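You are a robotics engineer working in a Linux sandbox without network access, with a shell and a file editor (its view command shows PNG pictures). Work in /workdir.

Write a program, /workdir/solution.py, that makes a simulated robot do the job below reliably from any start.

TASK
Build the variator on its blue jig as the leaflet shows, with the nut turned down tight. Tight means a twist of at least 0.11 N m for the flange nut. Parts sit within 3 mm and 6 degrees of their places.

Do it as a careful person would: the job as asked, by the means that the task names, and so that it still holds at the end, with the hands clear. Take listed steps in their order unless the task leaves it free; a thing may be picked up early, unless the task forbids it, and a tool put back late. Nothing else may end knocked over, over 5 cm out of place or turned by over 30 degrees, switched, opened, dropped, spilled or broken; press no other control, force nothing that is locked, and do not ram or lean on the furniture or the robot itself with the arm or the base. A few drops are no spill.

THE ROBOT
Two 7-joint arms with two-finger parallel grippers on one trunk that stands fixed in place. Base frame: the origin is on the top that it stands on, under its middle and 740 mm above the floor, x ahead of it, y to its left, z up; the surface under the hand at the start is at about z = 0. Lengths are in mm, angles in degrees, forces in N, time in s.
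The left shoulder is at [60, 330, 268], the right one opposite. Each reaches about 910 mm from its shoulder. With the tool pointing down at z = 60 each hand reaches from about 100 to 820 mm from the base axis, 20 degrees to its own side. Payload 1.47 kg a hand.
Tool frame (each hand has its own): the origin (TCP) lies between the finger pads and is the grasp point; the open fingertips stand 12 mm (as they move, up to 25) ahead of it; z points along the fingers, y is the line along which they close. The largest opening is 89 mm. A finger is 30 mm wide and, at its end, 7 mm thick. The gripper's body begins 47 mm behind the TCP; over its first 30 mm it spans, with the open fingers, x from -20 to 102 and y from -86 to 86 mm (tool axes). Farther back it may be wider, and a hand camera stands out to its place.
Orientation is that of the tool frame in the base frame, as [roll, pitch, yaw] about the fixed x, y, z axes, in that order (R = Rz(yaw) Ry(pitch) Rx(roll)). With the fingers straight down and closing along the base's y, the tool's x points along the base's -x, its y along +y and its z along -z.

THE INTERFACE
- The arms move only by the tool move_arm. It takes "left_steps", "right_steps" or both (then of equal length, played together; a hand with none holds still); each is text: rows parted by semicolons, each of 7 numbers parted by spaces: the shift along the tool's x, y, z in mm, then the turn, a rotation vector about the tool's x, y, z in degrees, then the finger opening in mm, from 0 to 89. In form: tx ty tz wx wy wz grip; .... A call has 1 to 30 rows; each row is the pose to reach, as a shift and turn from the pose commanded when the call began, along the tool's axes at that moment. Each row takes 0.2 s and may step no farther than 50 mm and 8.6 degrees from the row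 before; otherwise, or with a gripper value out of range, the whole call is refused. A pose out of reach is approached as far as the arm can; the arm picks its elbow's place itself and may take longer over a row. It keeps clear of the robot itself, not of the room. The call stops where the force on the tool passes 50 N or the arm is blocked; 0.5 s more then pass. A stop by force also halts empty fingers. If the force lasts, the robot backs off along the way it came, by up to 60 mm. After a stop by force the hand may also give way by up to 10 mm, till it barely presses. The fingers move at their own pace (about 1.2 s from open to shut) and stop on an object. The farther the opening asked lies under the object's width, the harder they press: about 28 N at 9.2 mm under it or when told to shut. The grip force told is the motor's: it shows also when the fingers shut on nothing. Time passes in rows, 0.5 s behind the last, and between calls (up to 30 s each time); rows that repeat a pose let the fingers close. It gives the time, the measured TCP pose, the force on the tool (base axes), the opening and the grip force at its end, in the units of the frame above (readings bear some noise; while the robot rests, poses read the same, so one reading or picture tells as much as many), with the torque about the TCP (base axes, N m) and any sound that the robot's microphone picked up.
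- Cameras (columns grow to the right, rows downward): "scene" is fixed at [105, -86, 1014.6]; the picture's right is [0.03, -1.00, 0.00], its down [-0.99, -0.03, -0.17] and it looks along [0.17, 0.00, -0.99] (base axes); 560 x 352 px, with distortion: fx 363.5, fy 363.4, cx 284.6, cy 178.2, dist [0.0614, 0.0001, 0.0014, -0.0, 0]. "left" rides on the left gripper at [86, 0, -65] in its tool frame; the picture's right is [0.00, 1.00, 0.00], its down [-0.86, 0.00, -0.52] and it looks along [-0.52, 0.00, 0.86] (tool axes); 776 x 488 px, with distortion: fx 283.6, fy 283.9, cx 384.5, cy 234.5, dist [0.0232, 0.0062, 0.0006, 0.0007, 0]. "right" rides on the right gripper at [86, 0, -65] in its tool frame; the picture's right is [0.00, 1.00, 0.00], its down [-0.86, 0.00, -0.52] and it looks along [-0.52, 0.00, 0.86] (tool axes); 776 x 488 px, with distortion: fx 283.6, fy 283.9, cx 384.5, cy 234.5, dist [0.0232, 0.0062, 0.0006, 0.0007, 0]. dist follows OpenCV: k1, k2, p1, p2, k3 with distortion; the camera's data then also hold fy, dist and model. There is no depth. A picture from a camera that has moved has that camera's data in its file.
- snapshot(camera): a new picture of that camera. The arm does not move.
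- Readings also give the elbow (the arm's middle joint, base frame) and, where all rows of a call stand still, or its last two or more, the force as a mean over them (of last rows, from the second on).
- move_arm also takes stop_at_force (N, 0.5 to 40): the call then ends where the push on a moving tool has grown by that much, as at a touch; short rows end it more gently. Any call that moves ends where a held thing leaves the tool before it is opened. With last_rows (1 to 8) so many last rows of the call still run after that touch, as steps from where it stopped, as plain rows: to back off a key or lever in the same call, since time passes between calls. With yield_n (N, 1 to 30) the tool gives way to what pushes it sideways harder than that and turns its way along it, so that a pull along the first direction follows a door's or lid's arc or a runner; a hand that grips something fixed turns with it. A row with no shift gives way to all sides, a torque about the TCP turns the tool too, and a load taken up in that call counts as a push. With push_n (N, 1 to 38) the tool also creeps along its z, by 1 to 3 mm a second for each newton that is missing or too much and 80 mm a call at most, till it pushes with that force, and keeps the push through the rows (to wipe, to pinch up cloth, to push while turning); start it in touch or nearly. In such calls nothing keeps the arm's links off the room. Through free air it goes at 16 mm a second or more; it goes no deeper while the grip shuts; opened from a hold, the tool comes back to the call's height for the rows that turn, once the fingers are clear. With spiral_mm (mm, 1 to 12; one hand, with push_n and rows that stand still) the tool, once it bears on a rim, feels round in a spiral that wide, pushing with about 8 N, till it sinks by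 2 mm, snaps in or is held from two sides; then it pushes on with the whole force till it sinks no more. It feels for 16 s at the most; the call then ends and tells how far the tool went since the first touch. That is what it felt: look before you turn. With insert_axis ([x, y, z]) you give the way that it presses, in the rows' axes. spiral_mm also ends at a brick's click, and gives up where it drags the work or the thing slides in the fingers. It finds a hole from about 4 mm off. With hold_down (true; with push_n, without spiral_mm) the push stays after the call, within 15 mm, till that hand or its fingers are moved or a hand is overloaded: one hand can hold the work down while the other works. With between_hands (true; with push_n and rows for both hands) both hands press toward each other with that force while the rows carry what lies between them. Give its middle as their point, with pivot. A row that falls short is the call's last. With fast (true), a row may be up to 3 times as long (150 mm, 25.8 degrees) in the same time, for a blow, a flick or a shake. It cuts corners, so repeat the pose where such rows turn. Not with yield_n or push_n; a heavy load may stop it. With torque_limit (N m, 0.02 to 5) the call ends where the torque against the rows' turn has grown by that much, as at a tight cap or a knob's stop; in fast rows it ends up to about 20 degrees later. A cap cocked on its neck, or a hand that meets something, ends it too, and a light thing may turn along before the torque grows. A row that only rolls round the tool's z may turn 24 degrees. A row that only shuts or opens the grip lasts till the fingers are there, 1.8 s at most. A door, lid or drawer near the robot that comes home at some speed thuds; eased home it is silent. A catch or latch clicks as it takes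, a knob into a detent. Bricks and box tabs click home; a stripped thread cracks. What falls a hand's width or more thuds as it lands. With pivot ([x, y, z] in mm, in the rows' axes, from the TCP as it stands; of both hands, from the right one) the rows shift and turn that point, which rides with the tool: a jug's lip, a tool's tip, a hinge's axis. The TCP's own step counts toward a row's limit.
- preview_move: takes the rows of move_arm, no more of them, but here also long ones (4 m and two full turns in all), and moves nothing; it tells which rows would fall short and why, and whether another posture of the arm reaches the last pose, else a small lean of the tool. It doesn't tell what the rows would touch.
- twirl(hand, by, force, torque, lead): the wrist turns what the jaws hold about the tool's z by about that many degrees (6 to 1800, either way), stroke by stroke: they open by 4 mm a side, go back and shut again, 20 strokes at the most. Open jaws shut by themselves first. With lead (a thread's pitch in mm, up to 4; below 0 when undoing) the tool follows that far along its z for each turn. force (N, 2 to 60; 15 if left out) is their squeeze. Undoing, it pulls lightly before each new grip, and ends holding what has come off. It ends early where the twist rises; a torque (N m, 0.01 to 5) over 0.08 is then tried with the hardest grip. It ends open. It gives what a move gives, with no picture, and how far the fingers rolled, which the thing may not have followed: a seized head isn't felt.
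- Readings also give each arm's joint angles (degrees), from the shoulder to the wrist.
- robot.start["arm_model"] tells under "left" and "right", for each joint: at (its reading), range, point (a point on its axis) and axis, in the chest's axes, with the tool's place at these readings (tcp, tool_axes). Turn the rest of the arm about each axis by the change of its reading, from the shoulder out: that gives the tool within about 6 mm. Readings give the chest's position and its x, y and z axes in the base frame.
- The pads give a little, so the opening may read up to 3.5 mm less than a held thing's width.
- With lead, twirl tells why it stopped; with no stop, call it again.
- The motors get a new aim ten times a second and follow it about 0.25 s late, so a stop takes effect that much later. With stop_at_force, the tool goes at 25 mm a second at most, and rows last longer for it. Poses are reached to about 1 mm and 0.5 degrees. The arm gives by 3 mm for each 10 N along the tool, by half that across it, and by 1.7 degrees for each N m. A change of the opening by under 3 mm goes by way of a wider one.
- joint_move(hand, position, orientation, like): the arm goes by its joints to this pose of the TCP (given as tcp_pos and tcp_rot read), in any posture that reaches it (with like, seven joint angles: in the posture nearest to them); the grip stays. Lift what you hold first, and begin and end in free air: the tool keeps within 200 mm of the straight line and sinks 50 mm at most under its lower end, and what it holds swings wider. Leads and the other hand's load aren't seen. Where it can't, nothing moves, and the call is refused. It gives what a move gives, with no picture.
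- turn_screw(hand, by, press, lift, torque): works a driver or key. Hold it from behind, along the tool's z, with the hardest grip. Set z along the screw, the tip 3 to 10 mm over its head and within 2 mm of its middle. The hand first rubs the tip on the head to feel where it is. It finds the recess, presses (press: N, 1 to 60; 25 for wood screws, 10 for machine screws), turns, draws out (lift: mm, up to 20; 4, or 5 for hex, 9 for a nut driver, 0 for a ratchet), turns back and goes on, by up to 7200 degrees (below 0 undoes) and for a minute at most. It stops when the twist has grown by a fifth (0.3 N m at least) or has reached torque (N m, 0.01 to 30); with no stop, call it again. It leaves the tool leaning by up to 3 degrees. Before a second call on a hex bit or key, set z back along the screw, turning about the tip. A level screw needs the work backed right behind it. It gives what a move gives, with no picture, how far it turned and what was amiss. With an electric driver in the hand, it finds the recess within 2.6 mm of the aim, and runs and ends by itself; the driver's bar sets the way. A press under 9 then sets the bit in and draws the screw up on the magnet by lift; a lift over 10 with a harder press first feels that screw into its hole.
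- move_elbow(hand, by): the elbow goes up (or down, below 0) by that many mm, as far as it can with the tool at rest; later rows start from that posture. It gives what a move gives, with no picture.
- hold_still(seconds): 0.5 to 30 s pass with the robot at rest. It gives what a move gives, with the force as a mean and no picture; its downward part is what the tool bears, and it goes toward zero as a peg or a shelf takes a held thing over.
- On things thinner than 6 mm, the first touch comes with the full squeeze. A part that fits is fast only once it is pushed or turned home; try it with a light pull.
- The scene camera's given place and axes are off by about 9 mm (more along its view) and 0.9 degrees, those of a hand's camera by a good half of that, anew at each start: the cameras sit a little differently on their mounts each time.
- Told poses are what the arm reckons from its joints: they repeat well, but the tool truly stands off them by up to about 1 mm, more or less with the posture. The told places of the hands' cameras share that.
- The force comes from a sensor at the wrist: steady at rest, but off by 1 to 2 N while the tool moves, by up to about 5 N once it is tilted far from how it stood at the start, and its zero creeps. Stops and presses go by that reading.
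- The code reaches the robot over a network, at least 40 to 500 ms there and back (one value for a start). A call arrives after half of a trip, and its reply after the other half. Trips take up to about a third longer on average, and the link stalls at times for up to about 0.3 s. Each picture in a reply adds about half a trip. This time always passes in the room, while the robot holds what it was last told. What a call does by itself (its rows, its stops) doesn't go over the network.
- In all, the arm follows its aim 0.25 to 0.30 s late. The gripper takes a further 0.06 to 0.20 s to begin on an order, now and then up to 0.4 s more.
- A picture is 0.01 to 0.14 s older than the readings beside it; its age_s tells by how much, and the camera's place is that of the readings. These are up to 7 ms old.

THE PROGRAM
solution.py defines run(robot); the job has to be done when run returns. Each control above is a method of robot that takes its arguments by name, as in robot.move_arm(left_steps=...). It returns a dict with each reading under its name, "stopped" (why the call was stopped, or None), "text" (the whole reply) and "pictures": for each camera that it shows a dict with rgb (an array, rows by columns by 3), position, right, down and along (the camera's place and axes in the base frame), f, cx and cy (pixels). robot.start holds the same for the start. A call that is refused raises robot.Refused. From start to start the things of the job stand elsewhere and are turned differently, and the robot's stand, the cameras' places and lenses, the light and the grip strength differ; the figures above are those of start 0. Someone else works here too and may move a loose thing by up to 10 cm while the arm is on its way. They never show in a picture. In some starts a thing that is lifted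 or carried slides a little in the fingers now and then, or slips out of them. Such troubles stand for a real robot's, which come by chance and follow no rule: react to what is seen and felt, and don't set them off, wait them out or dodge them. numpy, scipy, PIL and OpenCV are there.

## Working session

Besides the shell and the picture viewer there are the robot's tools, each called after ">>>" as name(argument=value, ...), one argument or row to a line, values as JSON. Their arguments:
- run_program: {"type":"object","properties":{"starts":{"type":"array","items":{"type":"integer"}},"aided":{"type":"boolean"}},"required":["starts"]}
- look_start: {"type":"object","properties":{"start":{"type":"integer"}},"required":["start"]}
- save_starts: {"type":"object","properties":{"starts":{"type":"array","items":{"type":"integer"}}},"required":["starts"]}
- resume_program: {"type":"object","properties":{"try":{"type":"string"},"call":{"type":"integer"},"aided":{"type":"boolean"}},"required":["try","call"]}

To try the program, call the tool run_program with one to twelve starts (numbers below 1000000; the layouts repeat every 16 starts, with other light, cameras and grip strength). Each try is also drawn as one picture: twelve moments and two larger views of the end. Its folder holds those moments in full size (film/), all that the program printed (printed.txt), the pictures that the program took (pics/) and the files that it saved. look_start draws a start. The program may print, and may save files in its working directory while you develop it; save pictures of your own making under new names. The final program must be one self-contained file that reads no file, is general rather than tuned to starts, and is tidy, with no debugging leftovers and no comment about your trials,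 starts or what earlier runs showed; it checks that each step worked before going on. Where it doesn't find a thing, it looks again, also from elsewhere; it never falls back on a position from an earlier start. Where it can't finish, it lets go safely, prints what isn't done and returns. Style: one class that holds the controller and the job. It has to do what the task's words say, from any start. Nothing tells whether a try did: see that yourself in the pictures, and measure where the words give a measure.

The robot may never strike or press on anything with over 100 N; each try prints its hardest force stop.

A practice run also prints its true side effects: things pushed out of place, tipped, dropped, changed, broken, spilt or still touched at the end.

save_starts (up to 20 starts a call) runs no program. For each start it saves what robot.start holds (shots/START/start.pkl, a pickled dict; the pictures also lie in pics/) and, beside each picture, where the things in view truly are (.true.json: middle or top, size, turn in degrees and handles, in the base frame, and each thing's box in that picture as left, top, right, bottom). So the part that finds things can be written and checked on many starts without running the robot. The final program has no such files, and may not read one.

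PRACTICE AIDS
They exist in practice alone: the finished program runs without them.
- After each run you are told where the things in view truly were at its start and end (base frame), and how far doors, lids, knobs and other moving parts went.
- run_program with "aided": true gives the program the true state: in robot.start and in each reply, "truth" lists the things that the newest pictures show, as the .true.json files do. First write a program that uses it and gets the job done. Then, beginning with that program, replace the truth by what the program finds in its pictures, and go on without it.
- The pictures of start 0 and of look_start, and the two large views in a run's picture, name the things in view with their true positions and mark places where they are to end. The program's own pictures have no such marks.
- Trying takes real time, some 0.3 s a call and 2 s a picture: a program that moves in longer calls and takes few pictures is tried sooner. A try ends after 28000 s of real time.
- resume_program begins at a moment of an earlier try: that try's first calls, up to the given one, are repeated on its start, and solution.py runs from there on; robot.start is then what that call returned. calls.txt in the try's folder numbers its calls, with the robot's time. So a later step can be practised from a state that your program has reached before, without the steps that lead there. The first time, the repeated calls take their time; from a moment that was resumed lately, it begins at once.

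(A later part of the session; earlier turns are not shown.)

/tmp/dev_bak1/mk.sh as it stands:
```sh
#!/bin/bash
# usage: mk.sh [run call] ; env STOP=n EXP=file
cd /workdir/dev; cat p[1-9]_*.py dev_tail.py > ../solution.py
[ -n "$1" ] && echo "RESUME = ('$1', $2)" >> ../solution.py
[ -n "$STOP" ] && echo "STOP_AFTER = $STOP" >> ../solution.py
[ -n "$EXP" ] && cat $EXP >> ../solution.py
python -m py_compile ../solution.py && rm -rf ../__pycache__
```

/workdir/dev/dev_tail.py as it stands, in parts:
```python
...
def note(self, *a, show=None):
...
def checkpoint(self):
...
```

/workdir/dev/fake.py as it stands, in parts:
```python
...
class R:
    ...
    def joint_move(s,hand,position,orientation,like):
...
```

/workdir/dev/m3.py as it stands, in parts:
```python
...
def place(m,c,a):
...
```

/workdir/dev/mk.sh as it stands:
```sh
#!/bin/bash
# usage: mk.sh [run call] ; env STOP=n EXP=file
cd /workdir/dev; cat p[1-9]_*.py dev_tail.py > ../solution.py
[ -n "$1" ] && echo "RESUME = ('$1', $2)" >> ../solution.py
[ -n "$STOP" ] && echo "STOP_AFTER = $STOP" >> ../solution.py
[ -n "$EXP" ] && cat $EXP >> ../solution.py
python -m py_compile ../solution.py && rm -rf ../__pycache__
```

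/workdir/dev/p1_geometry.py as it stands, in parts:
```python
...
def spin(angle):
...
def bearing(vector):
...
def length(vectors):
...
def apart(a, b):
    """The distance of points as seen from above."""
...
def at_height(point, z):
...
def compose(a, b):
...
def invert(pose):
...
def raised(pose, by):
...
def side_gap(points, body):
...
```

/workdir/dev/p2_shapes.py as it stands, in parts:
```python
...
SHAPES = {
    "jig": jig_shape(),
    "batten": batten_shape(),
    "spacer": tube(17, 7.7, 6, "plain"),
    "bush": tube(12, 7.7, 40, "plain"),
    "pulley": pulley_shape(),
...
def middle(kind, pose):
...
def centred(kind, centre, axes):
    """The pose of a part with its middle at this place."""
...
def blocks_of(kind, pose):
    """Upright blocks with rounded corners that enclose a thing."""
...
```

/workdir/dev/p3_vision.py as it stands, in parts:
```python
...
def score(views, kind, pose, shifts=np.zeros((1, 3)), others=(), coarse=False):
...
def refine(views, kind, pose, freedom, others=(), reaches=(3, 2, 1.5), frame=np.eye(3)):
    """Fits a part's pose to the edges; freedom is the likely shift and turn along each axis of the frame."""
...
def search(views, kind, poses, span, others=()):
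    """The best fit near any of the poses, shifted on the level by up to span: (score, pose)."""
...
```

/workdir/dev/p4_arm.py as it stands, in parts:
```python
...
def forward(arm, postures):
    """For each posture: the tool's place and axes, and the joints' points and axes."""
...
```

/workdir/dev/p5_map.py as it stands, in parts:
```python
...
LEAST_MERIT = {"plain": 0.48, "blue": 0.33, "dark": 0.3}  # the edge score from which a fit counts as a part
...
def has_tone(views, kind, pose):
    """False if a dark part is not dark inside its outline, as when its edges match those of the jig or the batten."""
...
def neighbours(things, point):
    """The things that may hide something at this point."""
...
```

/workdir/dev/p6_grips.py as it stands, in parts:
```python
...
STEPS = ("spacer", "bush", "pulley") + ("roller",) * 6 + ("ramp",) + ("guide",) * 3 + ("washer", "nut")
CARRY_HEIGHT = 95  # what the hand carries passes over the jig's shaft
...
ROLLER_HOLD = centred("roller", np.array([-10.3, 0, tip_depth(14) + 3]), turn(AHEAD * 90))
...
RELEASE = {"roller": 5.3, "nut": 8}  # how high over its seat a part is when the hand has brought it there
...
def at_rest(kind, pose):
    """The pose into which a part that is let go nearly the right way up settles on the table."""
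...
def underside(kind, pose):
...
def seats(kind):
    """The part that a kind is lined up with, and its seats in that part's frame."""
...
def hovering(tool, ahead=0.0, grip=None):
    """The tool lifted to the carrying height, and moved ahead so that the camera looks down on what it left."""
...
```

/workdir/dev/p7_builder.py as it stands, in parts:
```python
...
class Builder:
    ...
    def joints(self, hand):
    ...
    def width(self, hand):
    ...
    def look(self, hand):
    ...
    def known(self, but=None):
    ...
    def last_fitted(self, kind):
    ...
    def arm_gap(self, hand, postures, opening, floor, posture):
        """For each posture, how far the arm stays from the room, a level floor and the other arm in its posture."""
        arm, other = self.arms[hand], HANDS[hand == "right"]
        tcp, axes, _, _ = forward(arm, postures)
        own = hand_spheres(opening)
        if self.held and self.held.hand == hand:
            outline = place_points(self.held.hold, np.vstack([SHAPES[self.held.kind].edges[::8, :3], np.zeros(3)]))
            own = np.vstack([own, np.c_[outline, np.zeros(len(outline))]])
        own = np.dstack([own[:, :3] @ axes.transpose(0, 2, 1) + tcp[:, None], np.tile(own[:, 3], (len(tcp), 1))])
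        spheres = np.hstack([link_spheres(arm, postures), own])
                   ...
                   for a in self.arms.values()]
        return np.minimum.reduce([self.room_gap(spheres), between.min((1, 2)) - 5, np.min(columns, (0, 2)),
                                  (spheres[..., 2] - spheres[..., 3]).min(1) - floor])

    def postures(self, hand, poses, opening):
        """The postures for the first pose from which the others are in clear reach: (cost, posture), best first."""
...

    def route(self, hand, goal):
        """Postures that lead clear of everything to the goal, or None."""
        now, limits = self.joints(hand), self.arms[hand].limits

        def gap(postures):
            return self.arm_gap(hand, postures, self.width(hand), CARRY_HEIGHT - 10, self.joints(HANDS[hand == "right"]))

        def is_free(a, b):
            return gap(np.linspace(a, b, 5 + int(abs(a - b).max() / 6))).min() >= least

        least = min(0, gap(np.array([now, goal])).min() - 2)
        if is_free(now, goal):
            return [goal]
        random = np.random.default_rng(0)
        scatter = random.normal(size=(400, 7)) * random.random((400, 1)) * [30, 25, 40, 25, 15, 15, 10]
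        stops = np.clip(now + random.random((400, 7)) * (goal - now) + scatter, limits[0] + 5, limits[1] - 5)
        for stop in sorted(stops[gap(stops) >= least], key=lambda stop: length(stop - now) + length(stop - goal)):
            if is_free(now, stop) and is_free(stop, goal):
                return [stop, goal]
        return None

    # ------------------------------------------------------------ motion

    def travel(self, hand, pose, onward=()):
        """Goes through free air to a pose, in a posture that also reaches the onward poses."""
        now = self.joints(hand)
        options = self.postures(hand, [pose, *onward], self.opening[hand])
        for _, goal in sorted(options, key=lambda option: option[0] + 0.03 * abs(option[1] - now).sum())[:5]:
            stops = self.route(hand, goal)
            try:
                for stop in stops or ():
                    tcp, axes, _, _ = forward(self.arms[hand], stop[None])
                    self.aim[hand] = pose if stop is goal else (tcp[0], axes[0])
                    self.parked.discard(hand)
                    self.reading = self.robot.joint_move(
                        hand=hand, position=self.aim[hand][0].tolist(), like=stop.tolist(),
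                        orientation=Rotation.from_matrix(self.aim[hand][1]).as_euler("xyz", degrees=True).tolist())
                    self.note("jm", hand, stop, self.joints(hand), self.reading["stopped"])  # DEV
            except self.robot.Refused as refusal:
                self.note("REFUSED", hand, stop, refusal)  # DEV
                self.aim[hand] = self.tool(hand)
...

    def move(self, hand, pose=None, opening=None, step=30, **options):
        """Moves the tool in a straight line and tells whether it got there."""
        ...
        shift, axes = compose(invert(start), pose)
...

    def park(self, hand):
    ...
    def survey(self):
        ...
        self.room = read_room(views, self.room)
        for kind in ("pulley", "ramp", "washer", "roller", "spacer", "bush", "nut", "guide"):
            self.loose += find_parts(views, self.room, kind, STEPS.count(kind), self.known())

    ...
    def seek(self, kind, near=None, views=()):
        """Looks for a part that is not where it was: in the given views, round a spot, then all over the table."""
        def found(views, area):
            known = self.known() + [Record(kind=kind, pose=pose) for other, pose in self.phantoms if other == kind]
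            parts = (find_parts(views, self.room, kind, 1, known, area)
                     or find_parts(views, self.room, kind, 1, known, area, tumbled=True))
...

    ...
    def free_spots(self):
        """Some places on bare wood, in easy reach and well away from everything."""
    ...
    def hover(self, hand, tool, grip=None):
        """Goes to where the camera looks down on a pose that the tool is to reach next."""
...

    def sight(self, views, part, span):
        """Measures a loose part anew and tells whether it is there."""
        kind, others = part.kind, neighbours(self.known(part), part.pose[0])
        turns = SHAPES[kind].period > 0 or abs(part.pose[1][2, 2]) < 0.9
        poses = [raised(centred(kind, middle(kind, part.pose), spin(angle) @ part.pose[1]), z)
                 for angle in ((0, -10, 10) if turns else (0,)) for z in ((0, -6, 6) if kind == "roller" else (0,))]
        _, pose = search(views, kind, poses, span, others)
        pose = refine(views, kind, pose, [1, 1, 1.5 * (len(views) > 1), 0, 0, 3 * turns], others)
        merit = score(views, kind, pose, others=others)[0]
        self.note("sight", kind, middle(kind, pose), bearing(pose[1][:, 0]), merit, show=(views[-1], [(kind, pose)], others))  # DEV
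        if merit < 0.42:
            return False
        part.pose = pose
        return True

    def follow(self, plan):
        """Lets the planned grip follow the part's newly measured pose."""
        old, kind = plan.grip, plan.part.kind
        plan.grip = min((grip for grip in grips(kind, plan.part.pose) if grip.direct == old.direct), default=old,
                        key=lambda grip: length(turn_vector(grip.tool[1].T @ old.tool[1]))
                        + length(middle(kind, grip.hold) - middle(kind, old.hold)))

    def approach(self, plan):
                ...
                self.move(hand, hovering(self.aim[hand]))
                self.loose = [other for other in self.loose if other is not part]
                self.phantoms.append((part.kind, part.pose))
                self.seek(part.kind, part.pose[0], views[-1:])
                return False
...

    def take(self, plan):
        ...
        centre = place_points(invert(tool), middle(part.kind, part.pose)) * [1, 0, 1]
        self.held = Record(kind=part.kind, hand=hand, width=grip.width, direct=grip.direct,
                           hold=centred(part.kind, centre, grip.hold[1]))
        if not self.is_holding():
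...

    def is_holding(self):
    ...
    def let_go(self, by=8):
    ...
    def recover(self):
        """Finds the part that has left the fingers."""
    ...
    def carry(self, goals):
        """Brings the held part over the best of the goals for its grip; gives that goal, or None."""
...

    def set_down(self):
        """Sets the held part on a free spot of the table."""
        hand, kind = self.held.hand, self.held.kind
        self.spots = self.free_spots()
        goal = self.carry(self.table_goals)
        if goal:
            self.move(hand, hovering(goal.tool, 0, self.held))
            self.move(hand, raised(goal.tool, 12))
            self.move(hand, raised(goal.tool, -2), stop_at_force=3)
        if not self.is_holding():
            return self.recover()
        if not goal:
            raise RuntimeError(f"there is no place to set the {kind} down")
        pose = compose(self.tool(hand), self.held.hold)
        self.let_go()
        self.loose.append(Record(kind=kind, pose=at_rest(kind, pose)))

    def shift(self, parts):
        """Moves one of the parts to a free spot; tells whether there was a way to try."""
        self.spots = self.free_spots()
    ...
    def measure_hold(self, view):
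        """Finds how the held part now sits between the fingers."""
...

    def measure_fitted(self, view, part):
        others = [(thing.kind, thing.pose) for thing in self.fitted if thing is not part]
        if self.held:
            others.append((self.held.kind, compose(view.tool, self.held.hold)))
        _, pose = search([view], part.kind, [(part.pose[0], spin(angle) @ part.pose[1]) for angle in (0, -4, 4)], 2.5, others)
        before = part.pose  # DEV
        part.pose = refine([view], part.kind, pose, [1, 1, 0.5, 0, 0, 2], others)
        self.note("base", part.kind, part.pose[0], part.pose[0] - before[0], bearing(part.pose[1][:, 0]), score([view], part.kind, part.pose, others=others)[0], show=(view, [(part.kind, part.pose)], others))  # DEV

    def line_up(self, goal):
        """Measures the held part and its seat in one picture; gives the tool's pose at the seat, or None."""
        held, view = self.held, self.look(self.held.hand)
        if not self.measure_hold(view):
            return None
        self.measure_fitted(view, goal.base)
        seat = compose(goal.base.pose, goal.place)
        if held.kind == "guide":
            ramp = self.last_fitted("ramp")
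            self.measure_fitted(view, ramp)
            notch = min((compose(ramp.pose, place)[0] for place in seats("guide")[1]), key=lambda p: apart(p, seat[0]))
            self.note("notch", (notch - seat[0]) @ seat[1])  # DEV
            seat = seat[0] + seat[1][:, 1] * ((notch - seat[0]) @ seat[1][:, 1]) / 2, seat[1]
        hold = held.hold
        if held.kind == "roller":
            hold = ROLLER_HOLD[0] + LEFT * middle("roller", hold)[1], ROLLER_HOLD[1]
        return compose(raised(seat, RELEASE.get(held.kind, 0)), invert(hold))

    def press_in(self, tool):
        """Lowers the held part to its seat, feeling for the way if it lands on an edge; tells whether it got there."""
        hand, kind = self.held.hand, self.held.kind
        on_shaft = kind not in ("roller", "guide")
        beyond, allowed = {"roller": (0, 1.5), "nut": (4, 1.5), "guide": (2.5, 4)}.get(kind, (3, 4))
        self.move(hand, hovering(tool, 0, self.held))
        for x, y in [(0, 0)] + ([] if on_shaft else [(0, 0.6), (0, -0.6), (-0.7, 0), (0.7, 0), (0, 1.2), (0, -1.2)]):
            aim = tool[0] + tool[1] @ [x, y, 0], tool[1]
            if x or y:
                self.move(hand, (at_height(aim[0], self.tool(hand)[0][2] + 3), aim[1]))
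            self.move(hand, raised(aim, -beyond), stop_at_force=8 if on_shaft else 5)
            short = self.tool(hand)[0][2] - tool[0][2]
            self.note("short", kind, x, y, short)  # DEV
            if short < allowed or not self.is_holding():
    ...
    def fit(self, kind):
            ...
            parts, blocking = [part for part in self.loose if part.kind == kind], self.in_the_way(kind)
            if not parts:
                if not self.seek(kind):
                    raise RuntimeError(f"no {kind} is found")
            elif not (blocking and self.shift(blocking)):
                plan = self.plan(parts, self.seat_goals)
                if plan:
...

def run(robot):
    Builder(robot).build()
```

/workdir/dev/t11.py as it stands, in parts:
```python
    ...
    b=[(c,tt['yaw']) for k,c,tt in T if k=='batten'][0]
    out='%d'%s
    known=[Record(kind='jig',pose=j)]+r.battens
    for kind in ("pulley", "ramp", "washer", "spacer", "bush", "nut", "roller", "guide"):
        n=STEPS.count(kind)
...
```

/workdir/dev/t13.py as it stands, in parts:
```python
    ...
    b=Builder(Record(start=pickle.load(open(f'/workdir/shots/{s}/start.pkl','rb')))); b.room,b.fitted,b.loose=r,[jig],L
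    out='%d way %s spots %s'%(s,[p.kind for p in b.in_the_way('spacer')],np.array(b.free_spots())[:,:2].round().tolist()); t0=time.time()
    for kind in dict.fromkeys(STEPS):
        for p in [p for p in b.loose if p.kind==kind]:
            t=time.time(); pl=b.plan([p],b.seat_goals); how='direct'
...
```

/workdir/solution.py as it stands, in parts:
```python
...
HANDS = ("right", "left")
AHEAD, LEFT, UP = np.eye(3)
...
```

```bash
cd /workdir/dev; python - <<'E'
s=open('p7_builder.py').read()
def between(a,b,new):
    global s
    i=s.index(a); j=s.index(b,i); s=s[:i]+new+s[j:]
def sub(a,b):
    global s
    assert s.count(a)==1,(s.count(a),a); s=s.replace(a,b)
sub("between.min((1, 2)) - 5,","between.min((1, 2)) - 22,")
between('    def route(','    def move(','''    def route(self, hand, goal):
        """Postures that lead clear of everything to the goal; none if there is no way."""
        now, arm = self.joints(hand), self.arms[hand]

        def gap(postures):
            return self.arm_gap(hand, postures, self.width(hand), CARRY_HEIGHT - 10, self.joints(HANDS[hand == "right"]))

        def is_free(a, b):
            return gap(np.linspace(a, b, 5 + int(abs(a - b).max() / 6))).min() >= least

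        def pieces(a, b):
            """The robot keeps a leaning tool's lean while it turns, so such a way is given in short pieces."""
            lean = np.degrees(np.arccos(np.clip(-forward(arm, np.array([a, b]))[1][:, 2, 2], -1, 1))).max()
            return list(np.linspace(a, b, 2 + int(abs(a - b)[6] * lean / 1800))[1:])

        least = min(0, gap(np.array([now, goal])).min() - 2)
        if is_free(now, goal):
            return pieces(now, goal)
        random = np.random.default_rng(0)
        scatter = random.normal(size=(400, 7)) * random.random((400, 1)) * [30, 25, 40, 25, 15, 15, 10]
        stops = np.clip(now + random.random((400, 7)) * (goal - now) + scatter, arm.limits[0] + 5, arm.limits[1] - 5)
        for stop in sorted(stops[gap(stops) >= least], key=lambda stop: length(stop - now) + length(stop - goal)):
            if is_free(now, stop) and is_free(stop, goal):
                return pieces(now, stop) + pieces(stop, goal)
        return []

    # ------------------------------------------------------------ motion

    def swing(self, hand, posture, pose=None):
        """Moves the joints to a posture, and the tool to its exact pose if one is given; tells whether they got there."""
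        pose = pose or [values[0] for values in forward(self.arms[hand], posture[None])[:2]]
        try:
            self.reading = self.robot.joint_move(
                hand=hand, position=pose[0].tolist(), like=posture.tolist(),
                orientation=Rotation.from_matrix(pose[1]).as_euler("xyz", degrees=True).tolist())
        except self.robot.Refused:
            self.note("REFUSED", hand, posture, pose[0])  # DEV
            return False
        self.note("JM" if self.reading["stopped"] else "jm", hand, posture, self.joints(hand), self.reading["stopped"])  # DEV
        self.parked.discard(hand)
        arrived = length(self.tool(hand)[0] - pose[0]) < 3
        self.aim[hand] = tuple(pose) if arrived else self.tool(hand)
        return arrived

    def travel(self, hand, pose, onward=()):
        """Goes through free air to a pose, in a posture that also reaches the onward poses."""
        now = self.joints(hand)
        options = self.postures(hand, [pose, *onward], self.opening[hand])
        for _, goal in sorted(options, key=lambda option: option[0] + 0.03 * abs(option[1] - now).sum())[:5]:
            stops = self.route(hand, goal)
            if stops and all(self.swing(hand, stop) for stop in stops[:-1]) and self.swing(hand, goal, pose):
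                return True
        self.note("no way", hand, pose[0], len(options))  # DEV
        return False

''')
sub('("pulley", "ramp", "washer", "roller", "spacer", "bush", "nut", "guide")','("pulley", "ramp", "washer", "spacer", "bush", "nut", "roller", "guide")')
between('    def sight(','    def follow(','''    def sight(self, views, part, span):
        """Measures a loose part anew and tells whether it is there."""
        kind, others = part.kind, neighbours(self.known(part), part.pose[0])
        turns = SHAPES[kind].period > 0 or abs(part.pose[1][2, 2]) < 0.9
        poses = [centred(kind, middle(kind, part.pose), spin(angle) @ part.pose[1]) for angle in (0, -10, 10)[:1 + 2 * turns]]
        _, pose = search(views, kind, poses, span, others)
        rise = 0 if len(views) == 1 else 0.5 if underside(kind, pose) < 2 else 1.5
        pose = refine(views, kind, pose, [1, 1, rise, 0, 0, 3 * turns], others)
        merit = score(views, kind, pose, others=others)[0]
        self.note("sight", kind, middle(kind, pose), bearing(pose[1][:, 0]), merit, show=(views[-1], [(kind, pose)], others))  # DEV
        if merit < LEAST_MERIT[SHAPES[kind].tone] + 0.08 * (len(views) > 1) or not has_tone(views, kind, pose):
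            return False
        part.pose = pose
        return True

    def forget(self, part):
        """Drops a part from the list of loose ones, so that the next search passes over its place."""
        self.loose = [other for other in self.loose if other is not part]
        self.phantoms.append(part)

''')
sub('''                self.loose = [other for other in self.loose if other is not part]
                self.phantoms.append((part.kind, part.pose))
''','''                self.forget(part)
''')
sub('''            known = self.known() + [Record(kind=kind, pose=pose) for other, pose in self.phantoms if other == kind]
''','''            known = self.known() + [part for part in self.phantoms if part.kind == kind]
''')
sub('''        self.held = Record(kind=part.kind, hand=hand, width=grip.width, direct=grip.direct,
''','''        self.held = Record(kind=part.kind, hand=hand, width=grip.width, direct=grip.direct, origin=grip.tool,
''')
between('    def set_down(','    def shift(','''    def set_down(self):
        """Sets the held part on a free spot of the table, or else where it was taken."""
        held = self.held
        self.spots = self.free_spots()
        goal = self.carry(self.table_goals)
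        if not goal and self.is_holding() and not self.hover(held.hand, held.origin, held):
            raise RuntimeError(f"there is no place to set the {held.kind} down")
        tool = goal.tool if goal else held.origin
        if self.is_holding():
            self.move(held.hand, hovering(tool, 0, held))
            self.move(held.hand, raised(tool, 12), stop_at_force=6)
            self.move(held.hand, raised(tool, -2), stop_at_force=3)
        if not self.is_holding():
            return self.recover()
        pose = compose(self.tool(held.hand), held.hold)
        self.let_go()
        self.loose.append(Record(kind=held.kind, pose=at_rest(held.kind, pose) if goal else pose))

''')
sub('''        self.spots = self.free_spots()
        plan = self.plan(parts, self.table_goals)
''','''        self.spots = self.free_spots()
        plan = self.plan(parts, self.table_goals)
''')
between('    def measure_fitted(','def run(','''    def measure_fitted(self, view, part):
        """Measures a fitted part anew: it has play on the shaft and turns freely."""
        kind, others = part.kind, [(thing.kind, thing.pose) for thing in self.fitted if thing is not part]
        if self.held:
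            others.append((self.held.kind, compose(view.tool, self.held.hold)))
        _, (place, axes) = search([view], kind, [part.pose], 2.5, others)
        pose = max(((place, spin(angle) @ axes) for angle in np.arange(-12, 12.1, 0.75)),
                   key=lambda pose: score([view], kind, pose, others=others)[0])
        before = part.pose  # DEV
        part.pose = refine([view], kind, pose, [1, 1, 0.5, 0, 0, 1], others, (2, 1.5))
        self.note("base", part.kind, part.pose[0], part.pose[0] - before[0], bearing(part.pose[1][:, 0]), score([view], part.kind, part.pose, others=others)[0], show=(view, [(part.kind, part.pose)], others))  # DEV

    def line_up(self, goal):
        """Measures the held part and its seat in one picture; gives the tool's poses on the way in, if it is held well."""
        held, view = self.held, self.look(self.held.hand)
        if not self.measure_hold(view):
            return []
        hold = held.hold
        if held.kind == "nut" and (apart(middle("nut", hold), UP) > 2 or abs(hold[1][2, 2]) < np.cos(np.radians(3))):
            return []
        if held.kind == "roller":
            hold = ROLLER_HOLD[0] + LEFT * middle("roller", hold)[1], ROLLER_HOLD[1]
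        self.measure_fitted(view, goal.base)
        seat = compose(goal.base.pose, goal.place)
        stages = [raised(seat, RELEASE.get(held.kind, 0))]
        if held.kind == "guide":
            ramp = self.last_fitted("ramp")
            self.measure_fitted(view, ramp)
            notch = min((compose(ramp.pose, place)[0] for place in seats("guide")[1]), key=lambda p: apart(p, seat[0]))
            self.note("notch", (notch - seat[0]) @ seat[1])  # DEV
            aside = seat[1][:, 1] * ((notch - seat[0]) @ seat[1][:, 1])
            rib, notch = (0, 1) if length(aside) > 1 else (0.5, 0.5)
            stages = [(seat[0] + rib * aside + 11 * UP, seat[1]), (seat[0] + notch * aside, seat[1])]
        return [compose(stage, invert(hold)) for stage in stages]

    def press_in(self, tool, firmly):
        """Lowers the held part to a pose, feeling for the way if it lands on an edge; tells whether it got there."""
        hand, kind = self.held.hand, self.held.kind
        on_shaft, allowed = kind not in ("roller", "guide"), 1.5 if kind in ("roller", "nut") else 2.5
        for x, y in [(0, 0)] + ([] if on_shaft else [(0, 0.6), (0, -0.6), (-0.7, 0), (0.7, 0), (0, 1.2), (0, -1.2)]):
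            aim = tool[0] + tool[1] @ [x, y, 0], tool[1]
            self.move(hand, (at_height(aim[0], self.aim[hand][0][2] + 3 * bool(x or y)), aim[1]))
            self.move(hand, raised(aim, -3 * firmly), stop_at_force=8 if on_shaft else 5)
            short = self.tool(hand)[0][2] - tool[0][2]
            self.note("short", kind, x, y, short)  # DEV
            if short < allowed or not self.is_holding():
                break
        if on_shaft and short >= allowed and self.is_holding():
            self.move(hand, push_n=8, spiral_mm=3, insert_axis=(tool[1].T @ -UP).tolist())
            short = self.tool(hand)[0][2] - tool[0][2]
            self.note("SPIRAL", kind, short)  # DEV
        return short < allowed and self.is_holding()

    def tighten(self, hand):
        """Turns the nut down until the twist reaches the asked torque twice running; tells whether it is down and tight."""
        bottom, firm = self.tool(hand)[0][2] - RELEASE["nut"], 0
        for _ in range(7):
            self.reading = self.robot.twirl(hand=hand, by=1800, lead=1.25, torque=0.22)
            self.aim[hand] = self.tool(hand)
            self.note("twirl", self.tool(hand)[0], self.tool(hand)[0][2] - bottom, self.reading["fingers rolled"], self.reading["stopped"])  # DEV
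            firm = firm + 1 if "torque" in (self.reading["stopped"] or "") else 0
            if firm == 2 or self.tool(hand)[0][2] < bottom - 4:
                break
        return firm == 2 and self.tool(hand)[0][2] < bottom + 2.5

    def is_seated(self, hand, kind, goal):
        """Looks whether a part sits on its seat, and notes it as fitted if so."""
        self.move(hand, hovering(self.aim[hand], 50 * (kind != "roller")), opening=70)
        view, others = self.look(hand), [(thing.kind, thing.pose) for thing in self.fitted]
        if goal.base.kind == "pulley":
            self.measure_fitted(view, goal.base)
        seat = compose(goal.base.pose, goal.place)
        angles = range(0, 60, 10) if kind == "nut" else (0, -4, 4) if SHAPES[kind].period else (0,)
        merit, pose = search([view], kind, [centred(kind, middle(kind, seat), spin(a) @ seat[1]) for a in angles], 2, others)
        self.note("seated", kind, middle(kind, pose), middle(kind, pose) - middle(kind, seat), bearing(pose[1][:, 0]), merit, show=(view, [(kind, pose)], others))  # DEV
        if merit > LEAST_MERIT[SHAPES[kind].tone] and apart(middle(kind, pose), middle(kind, seat)) < 3:
            self.fitted.append(Record(kind=kind, pose=pose))
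            return True
        return False

    def insert(self):
        """Brings the held part to a seat and tells whether it sits there."""
        hand, kind = self.held.hand, self.held.kind
        for _ in range(3):
            goal = self.carry(self.seat_goals)
            stages = goal and self.line_up(goal)
            if not stages:
                break
            if all(self.press_in(tool, tool is stages[-1] and kind != "roller") for tool in stages):
                if kind == "nut" and not self.tighten(hand):
                    raise RuntimeError("the nut does not turn down tight")
                self.let_go(3 if kind == "roller" else 6)
                if self.is_seated(hand, kind, goal):
                    return True
                self.note("NOT SEATED", kind)  # DEV
                self.seek(kind, goal.tool[0])
                return False
            self.note("JAM", kind)  # DEV
            self.move(hand, hovering(self.aim[hand], 0, self.held), step=10)
        self.set_down() if self.is_holding() else self.recover()
        return False

    # ------------------------------------------------------------ the job

    def in_the_way(self, kind):
        """The loose parts that lie where the pulley will be, or on a part of this kind."""
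        jig, wanted = self.fitted[0].pose[0], [part for part in self.loose if part.kind == kind]
        early = STEPS.index(kind) <= STEPS.index("pulley")
        return [part for part in self.loose if part.kind != kind and (
            (early and part.kind != "pulley" and apart(middle(part.kind, part.pose), jig) < 62 + SHAPES[part.kind].radius)
            or any(side_gap(middle(part.kind, part.pose), blocks_of(kind, other.pose)[0]) < 2 for other in wanted))]

    def beside(self, parts):
        """The other loose parts that lie near these."""
        return [other for other in self.loose if other.kind != parts[0].kind
                and any(apart(other.pose[0], part.pose[0]) < 45 + SHAPES[other.kind].radius for part in parts)]

    def fit(self, kind):
        """Fits one part of a kind, clearing the way for it or turning it first where that is needed."""
        self.failed, self.phantoms = [], []
        for _ in range(16):
            parts = [part for part in self.loose if part.kind == kind]
            if not parts:
                if not self.seek(kind):
                    if not self.phantoms:
                        raise RuntimeError(f"no {kind} is found")
                    self.failed, self.phantoms = [], []
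            elif not self.shift(self.in_the_way(kind)):
                plan = self.plan(parts, self.seat_goals)
                if plan:
                    if self.take(plan) and self.insert():
                        return
                elif not (self.shift(parts) or self.shift(self.beside(parts))):
                    self.note("OUT OF REACH", kind)  # DEV
                    for part in parts:
                        self.forget(part)
        raise RuntimeError(f"the {kind} does not get to its place")

    def build(self):
        if not self.fitted:  # DEV
            self.survey()  # DEV
        for kind in STEPS[len(self.fitted) - 1:]:
            self.checkpoint()  # DEV
            self.fit(kind)
        self.checkpoint()  # DEV
        for hand in HANDS:
            self.park(hand)


''')
sub('''        self.spots = self.free_spots()
        plan = self.plan(parts, self.table_goals)
''','''        if not parts:
            return False
        self.spots = self.free_spots()
        plan = self.plan(parts, self.table_goals)
''')
open('p7_builder.py','w').write(s)
t=open('t13.py').read()
t=t.replace("""    for kind in dict.fromkeys(STEPS):
        for p in""","""    for p in b.in_the_way('spacer'):
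        t=time.time(); b.spots=b.free_spots(); pl=b.plan([p],b.table_goals)
        out+='\\n    CLEAR %s %s '%(p.kind,middle(p.kind,p.pose).round())+('NONE' if not pl else '%s cost %.0f head %.0f lean %.0f w %d %.0fs'%(pl.hand,pl.cost,bearing(-pl.grip.tool[1][:,0]),np.degrees(np.arcsin(-pl.grip.tool[1][2,0])),pl.grip.width,time.time()-t))
        b.loose=[q for q in b.loose if q is not p]
    for kind in dict.fromkeys(STEPS):
        for p in""").replace("out='%d way %s spots %s'%(s,[p.kind for p in b.in_the_way('spacer')],np.array(b.free_spots())[:,:2].round().tolist())","out='%d'%s")
open('t13.py','w').write(t)
E
export OMP_NUM_THREADS=1; python t13.py 0 > o0.txt 2>&1 & python t13.py 1 > o1.txt 2>&1; wait; cat o0.txt o1.txt
```

```text
0 total 6s
2
    CLEAR roller [338.   4.  17.] left cost 7 head 147 lean -10 w 14 1s total 7s
4
    CLEAR roller [277. -20.  17.] left cost 22 head 9 lean 15 w 14 1s total 7s
6
    CLEAR roller [ 230. -151.   17.] left cost 10 head 41 lean -25 w 14 1s
    STAGE pulley [ 87. 187.  16.] left cost 35 head -129 lean -30 4s
    STAGE nut [ 149. -252.    6.] right cost 25 head -151 lean 30 2s total 12s
8
    direct roller [  43. -153.    9.] right cost 37 head 91 lean -25 0s
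    direct roller [ 60. -95.   9.] left cost 60 head 58 lean -0 0s total 6s
10 total 8s
12
    CLEAR roller [314. -26.  17.] right cost 26 head -127 lean -0 w 18 1s
    STAGE guide [ 181. -340.    9.] right cost 20 head -154 lean 30 2s total 9s
14
    CLEAR roller [324. -27.  17.] right cost 20 head -135 lean -0 w 18 0s
    STAGE pulley [122. 167.  16.] left cost 37 head -115 lean -15 4s total 9s
1
    CLEAR roller [287. -97.  17.] left cost 8 head 63 lean -25 w 14 1s
    STAGE spacer [ 196. -293.    3.] left cost 45 head 60 lean -0 3s
    STAGE roller [ 462. -426.    7.] right cost 34 head 150 lean 10 1s
    STAGE guide [ 162. -174.    9.] left cost 14 head -112 lean 10 1s
    STAGE nut [ 122. -391.    6.] right cost 43 head 137 lean 30 3s total 14s
3
    CLEAR roller [329. -39.  17.] right cost 9 head -179 lean -10 w 14 0s
    direct ramp [225. 271.  10.] right cost 31 head -72 lean -0 1s total 7s
5
    STAGE guide [ 214. -136.    9.] left cost 9 head -17 lean -0 1s total 7s
7
    CLEAR roller [278. -28.  17.] left cost 8 head 101 lean -10 w 14 1s
    direct roller [ 189. -299.    9.] left cost 34 head 166 lean 15 0s
    STAGE nut [   9. -176.    6.] right cost 37 head -34 lean 30 2s total 9s
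9
    CLEAR roller [ 203. -151.   15.] left cost 8 head 59 lean -25 w 14 1s
    STAGE guide [ 160. -351.    9.] right cost 23 head 153 lean 30 2s total 9s
11
    direct roller [ 130. -218.    9.] left cost 33 head 54 lean -55 0s total 7s
13
    STAGE bush [126. 159.  20.] left cost 18 head 105 lean 10 4s
    STAGE guide [  70. -168.    9.] left cost 45 head -96 lean 20 3s total 15s
15
    STAGE roller [ 307. -223.    7.] right cost 42 head -150 lean -0 2s
    STAGE washer [  92. -199.    2.] right cost 31 head -135 lean 30 5s total 13s
```

```bash
cd /workdir/dev; ./mk.sh
```

```text
(no output)
```

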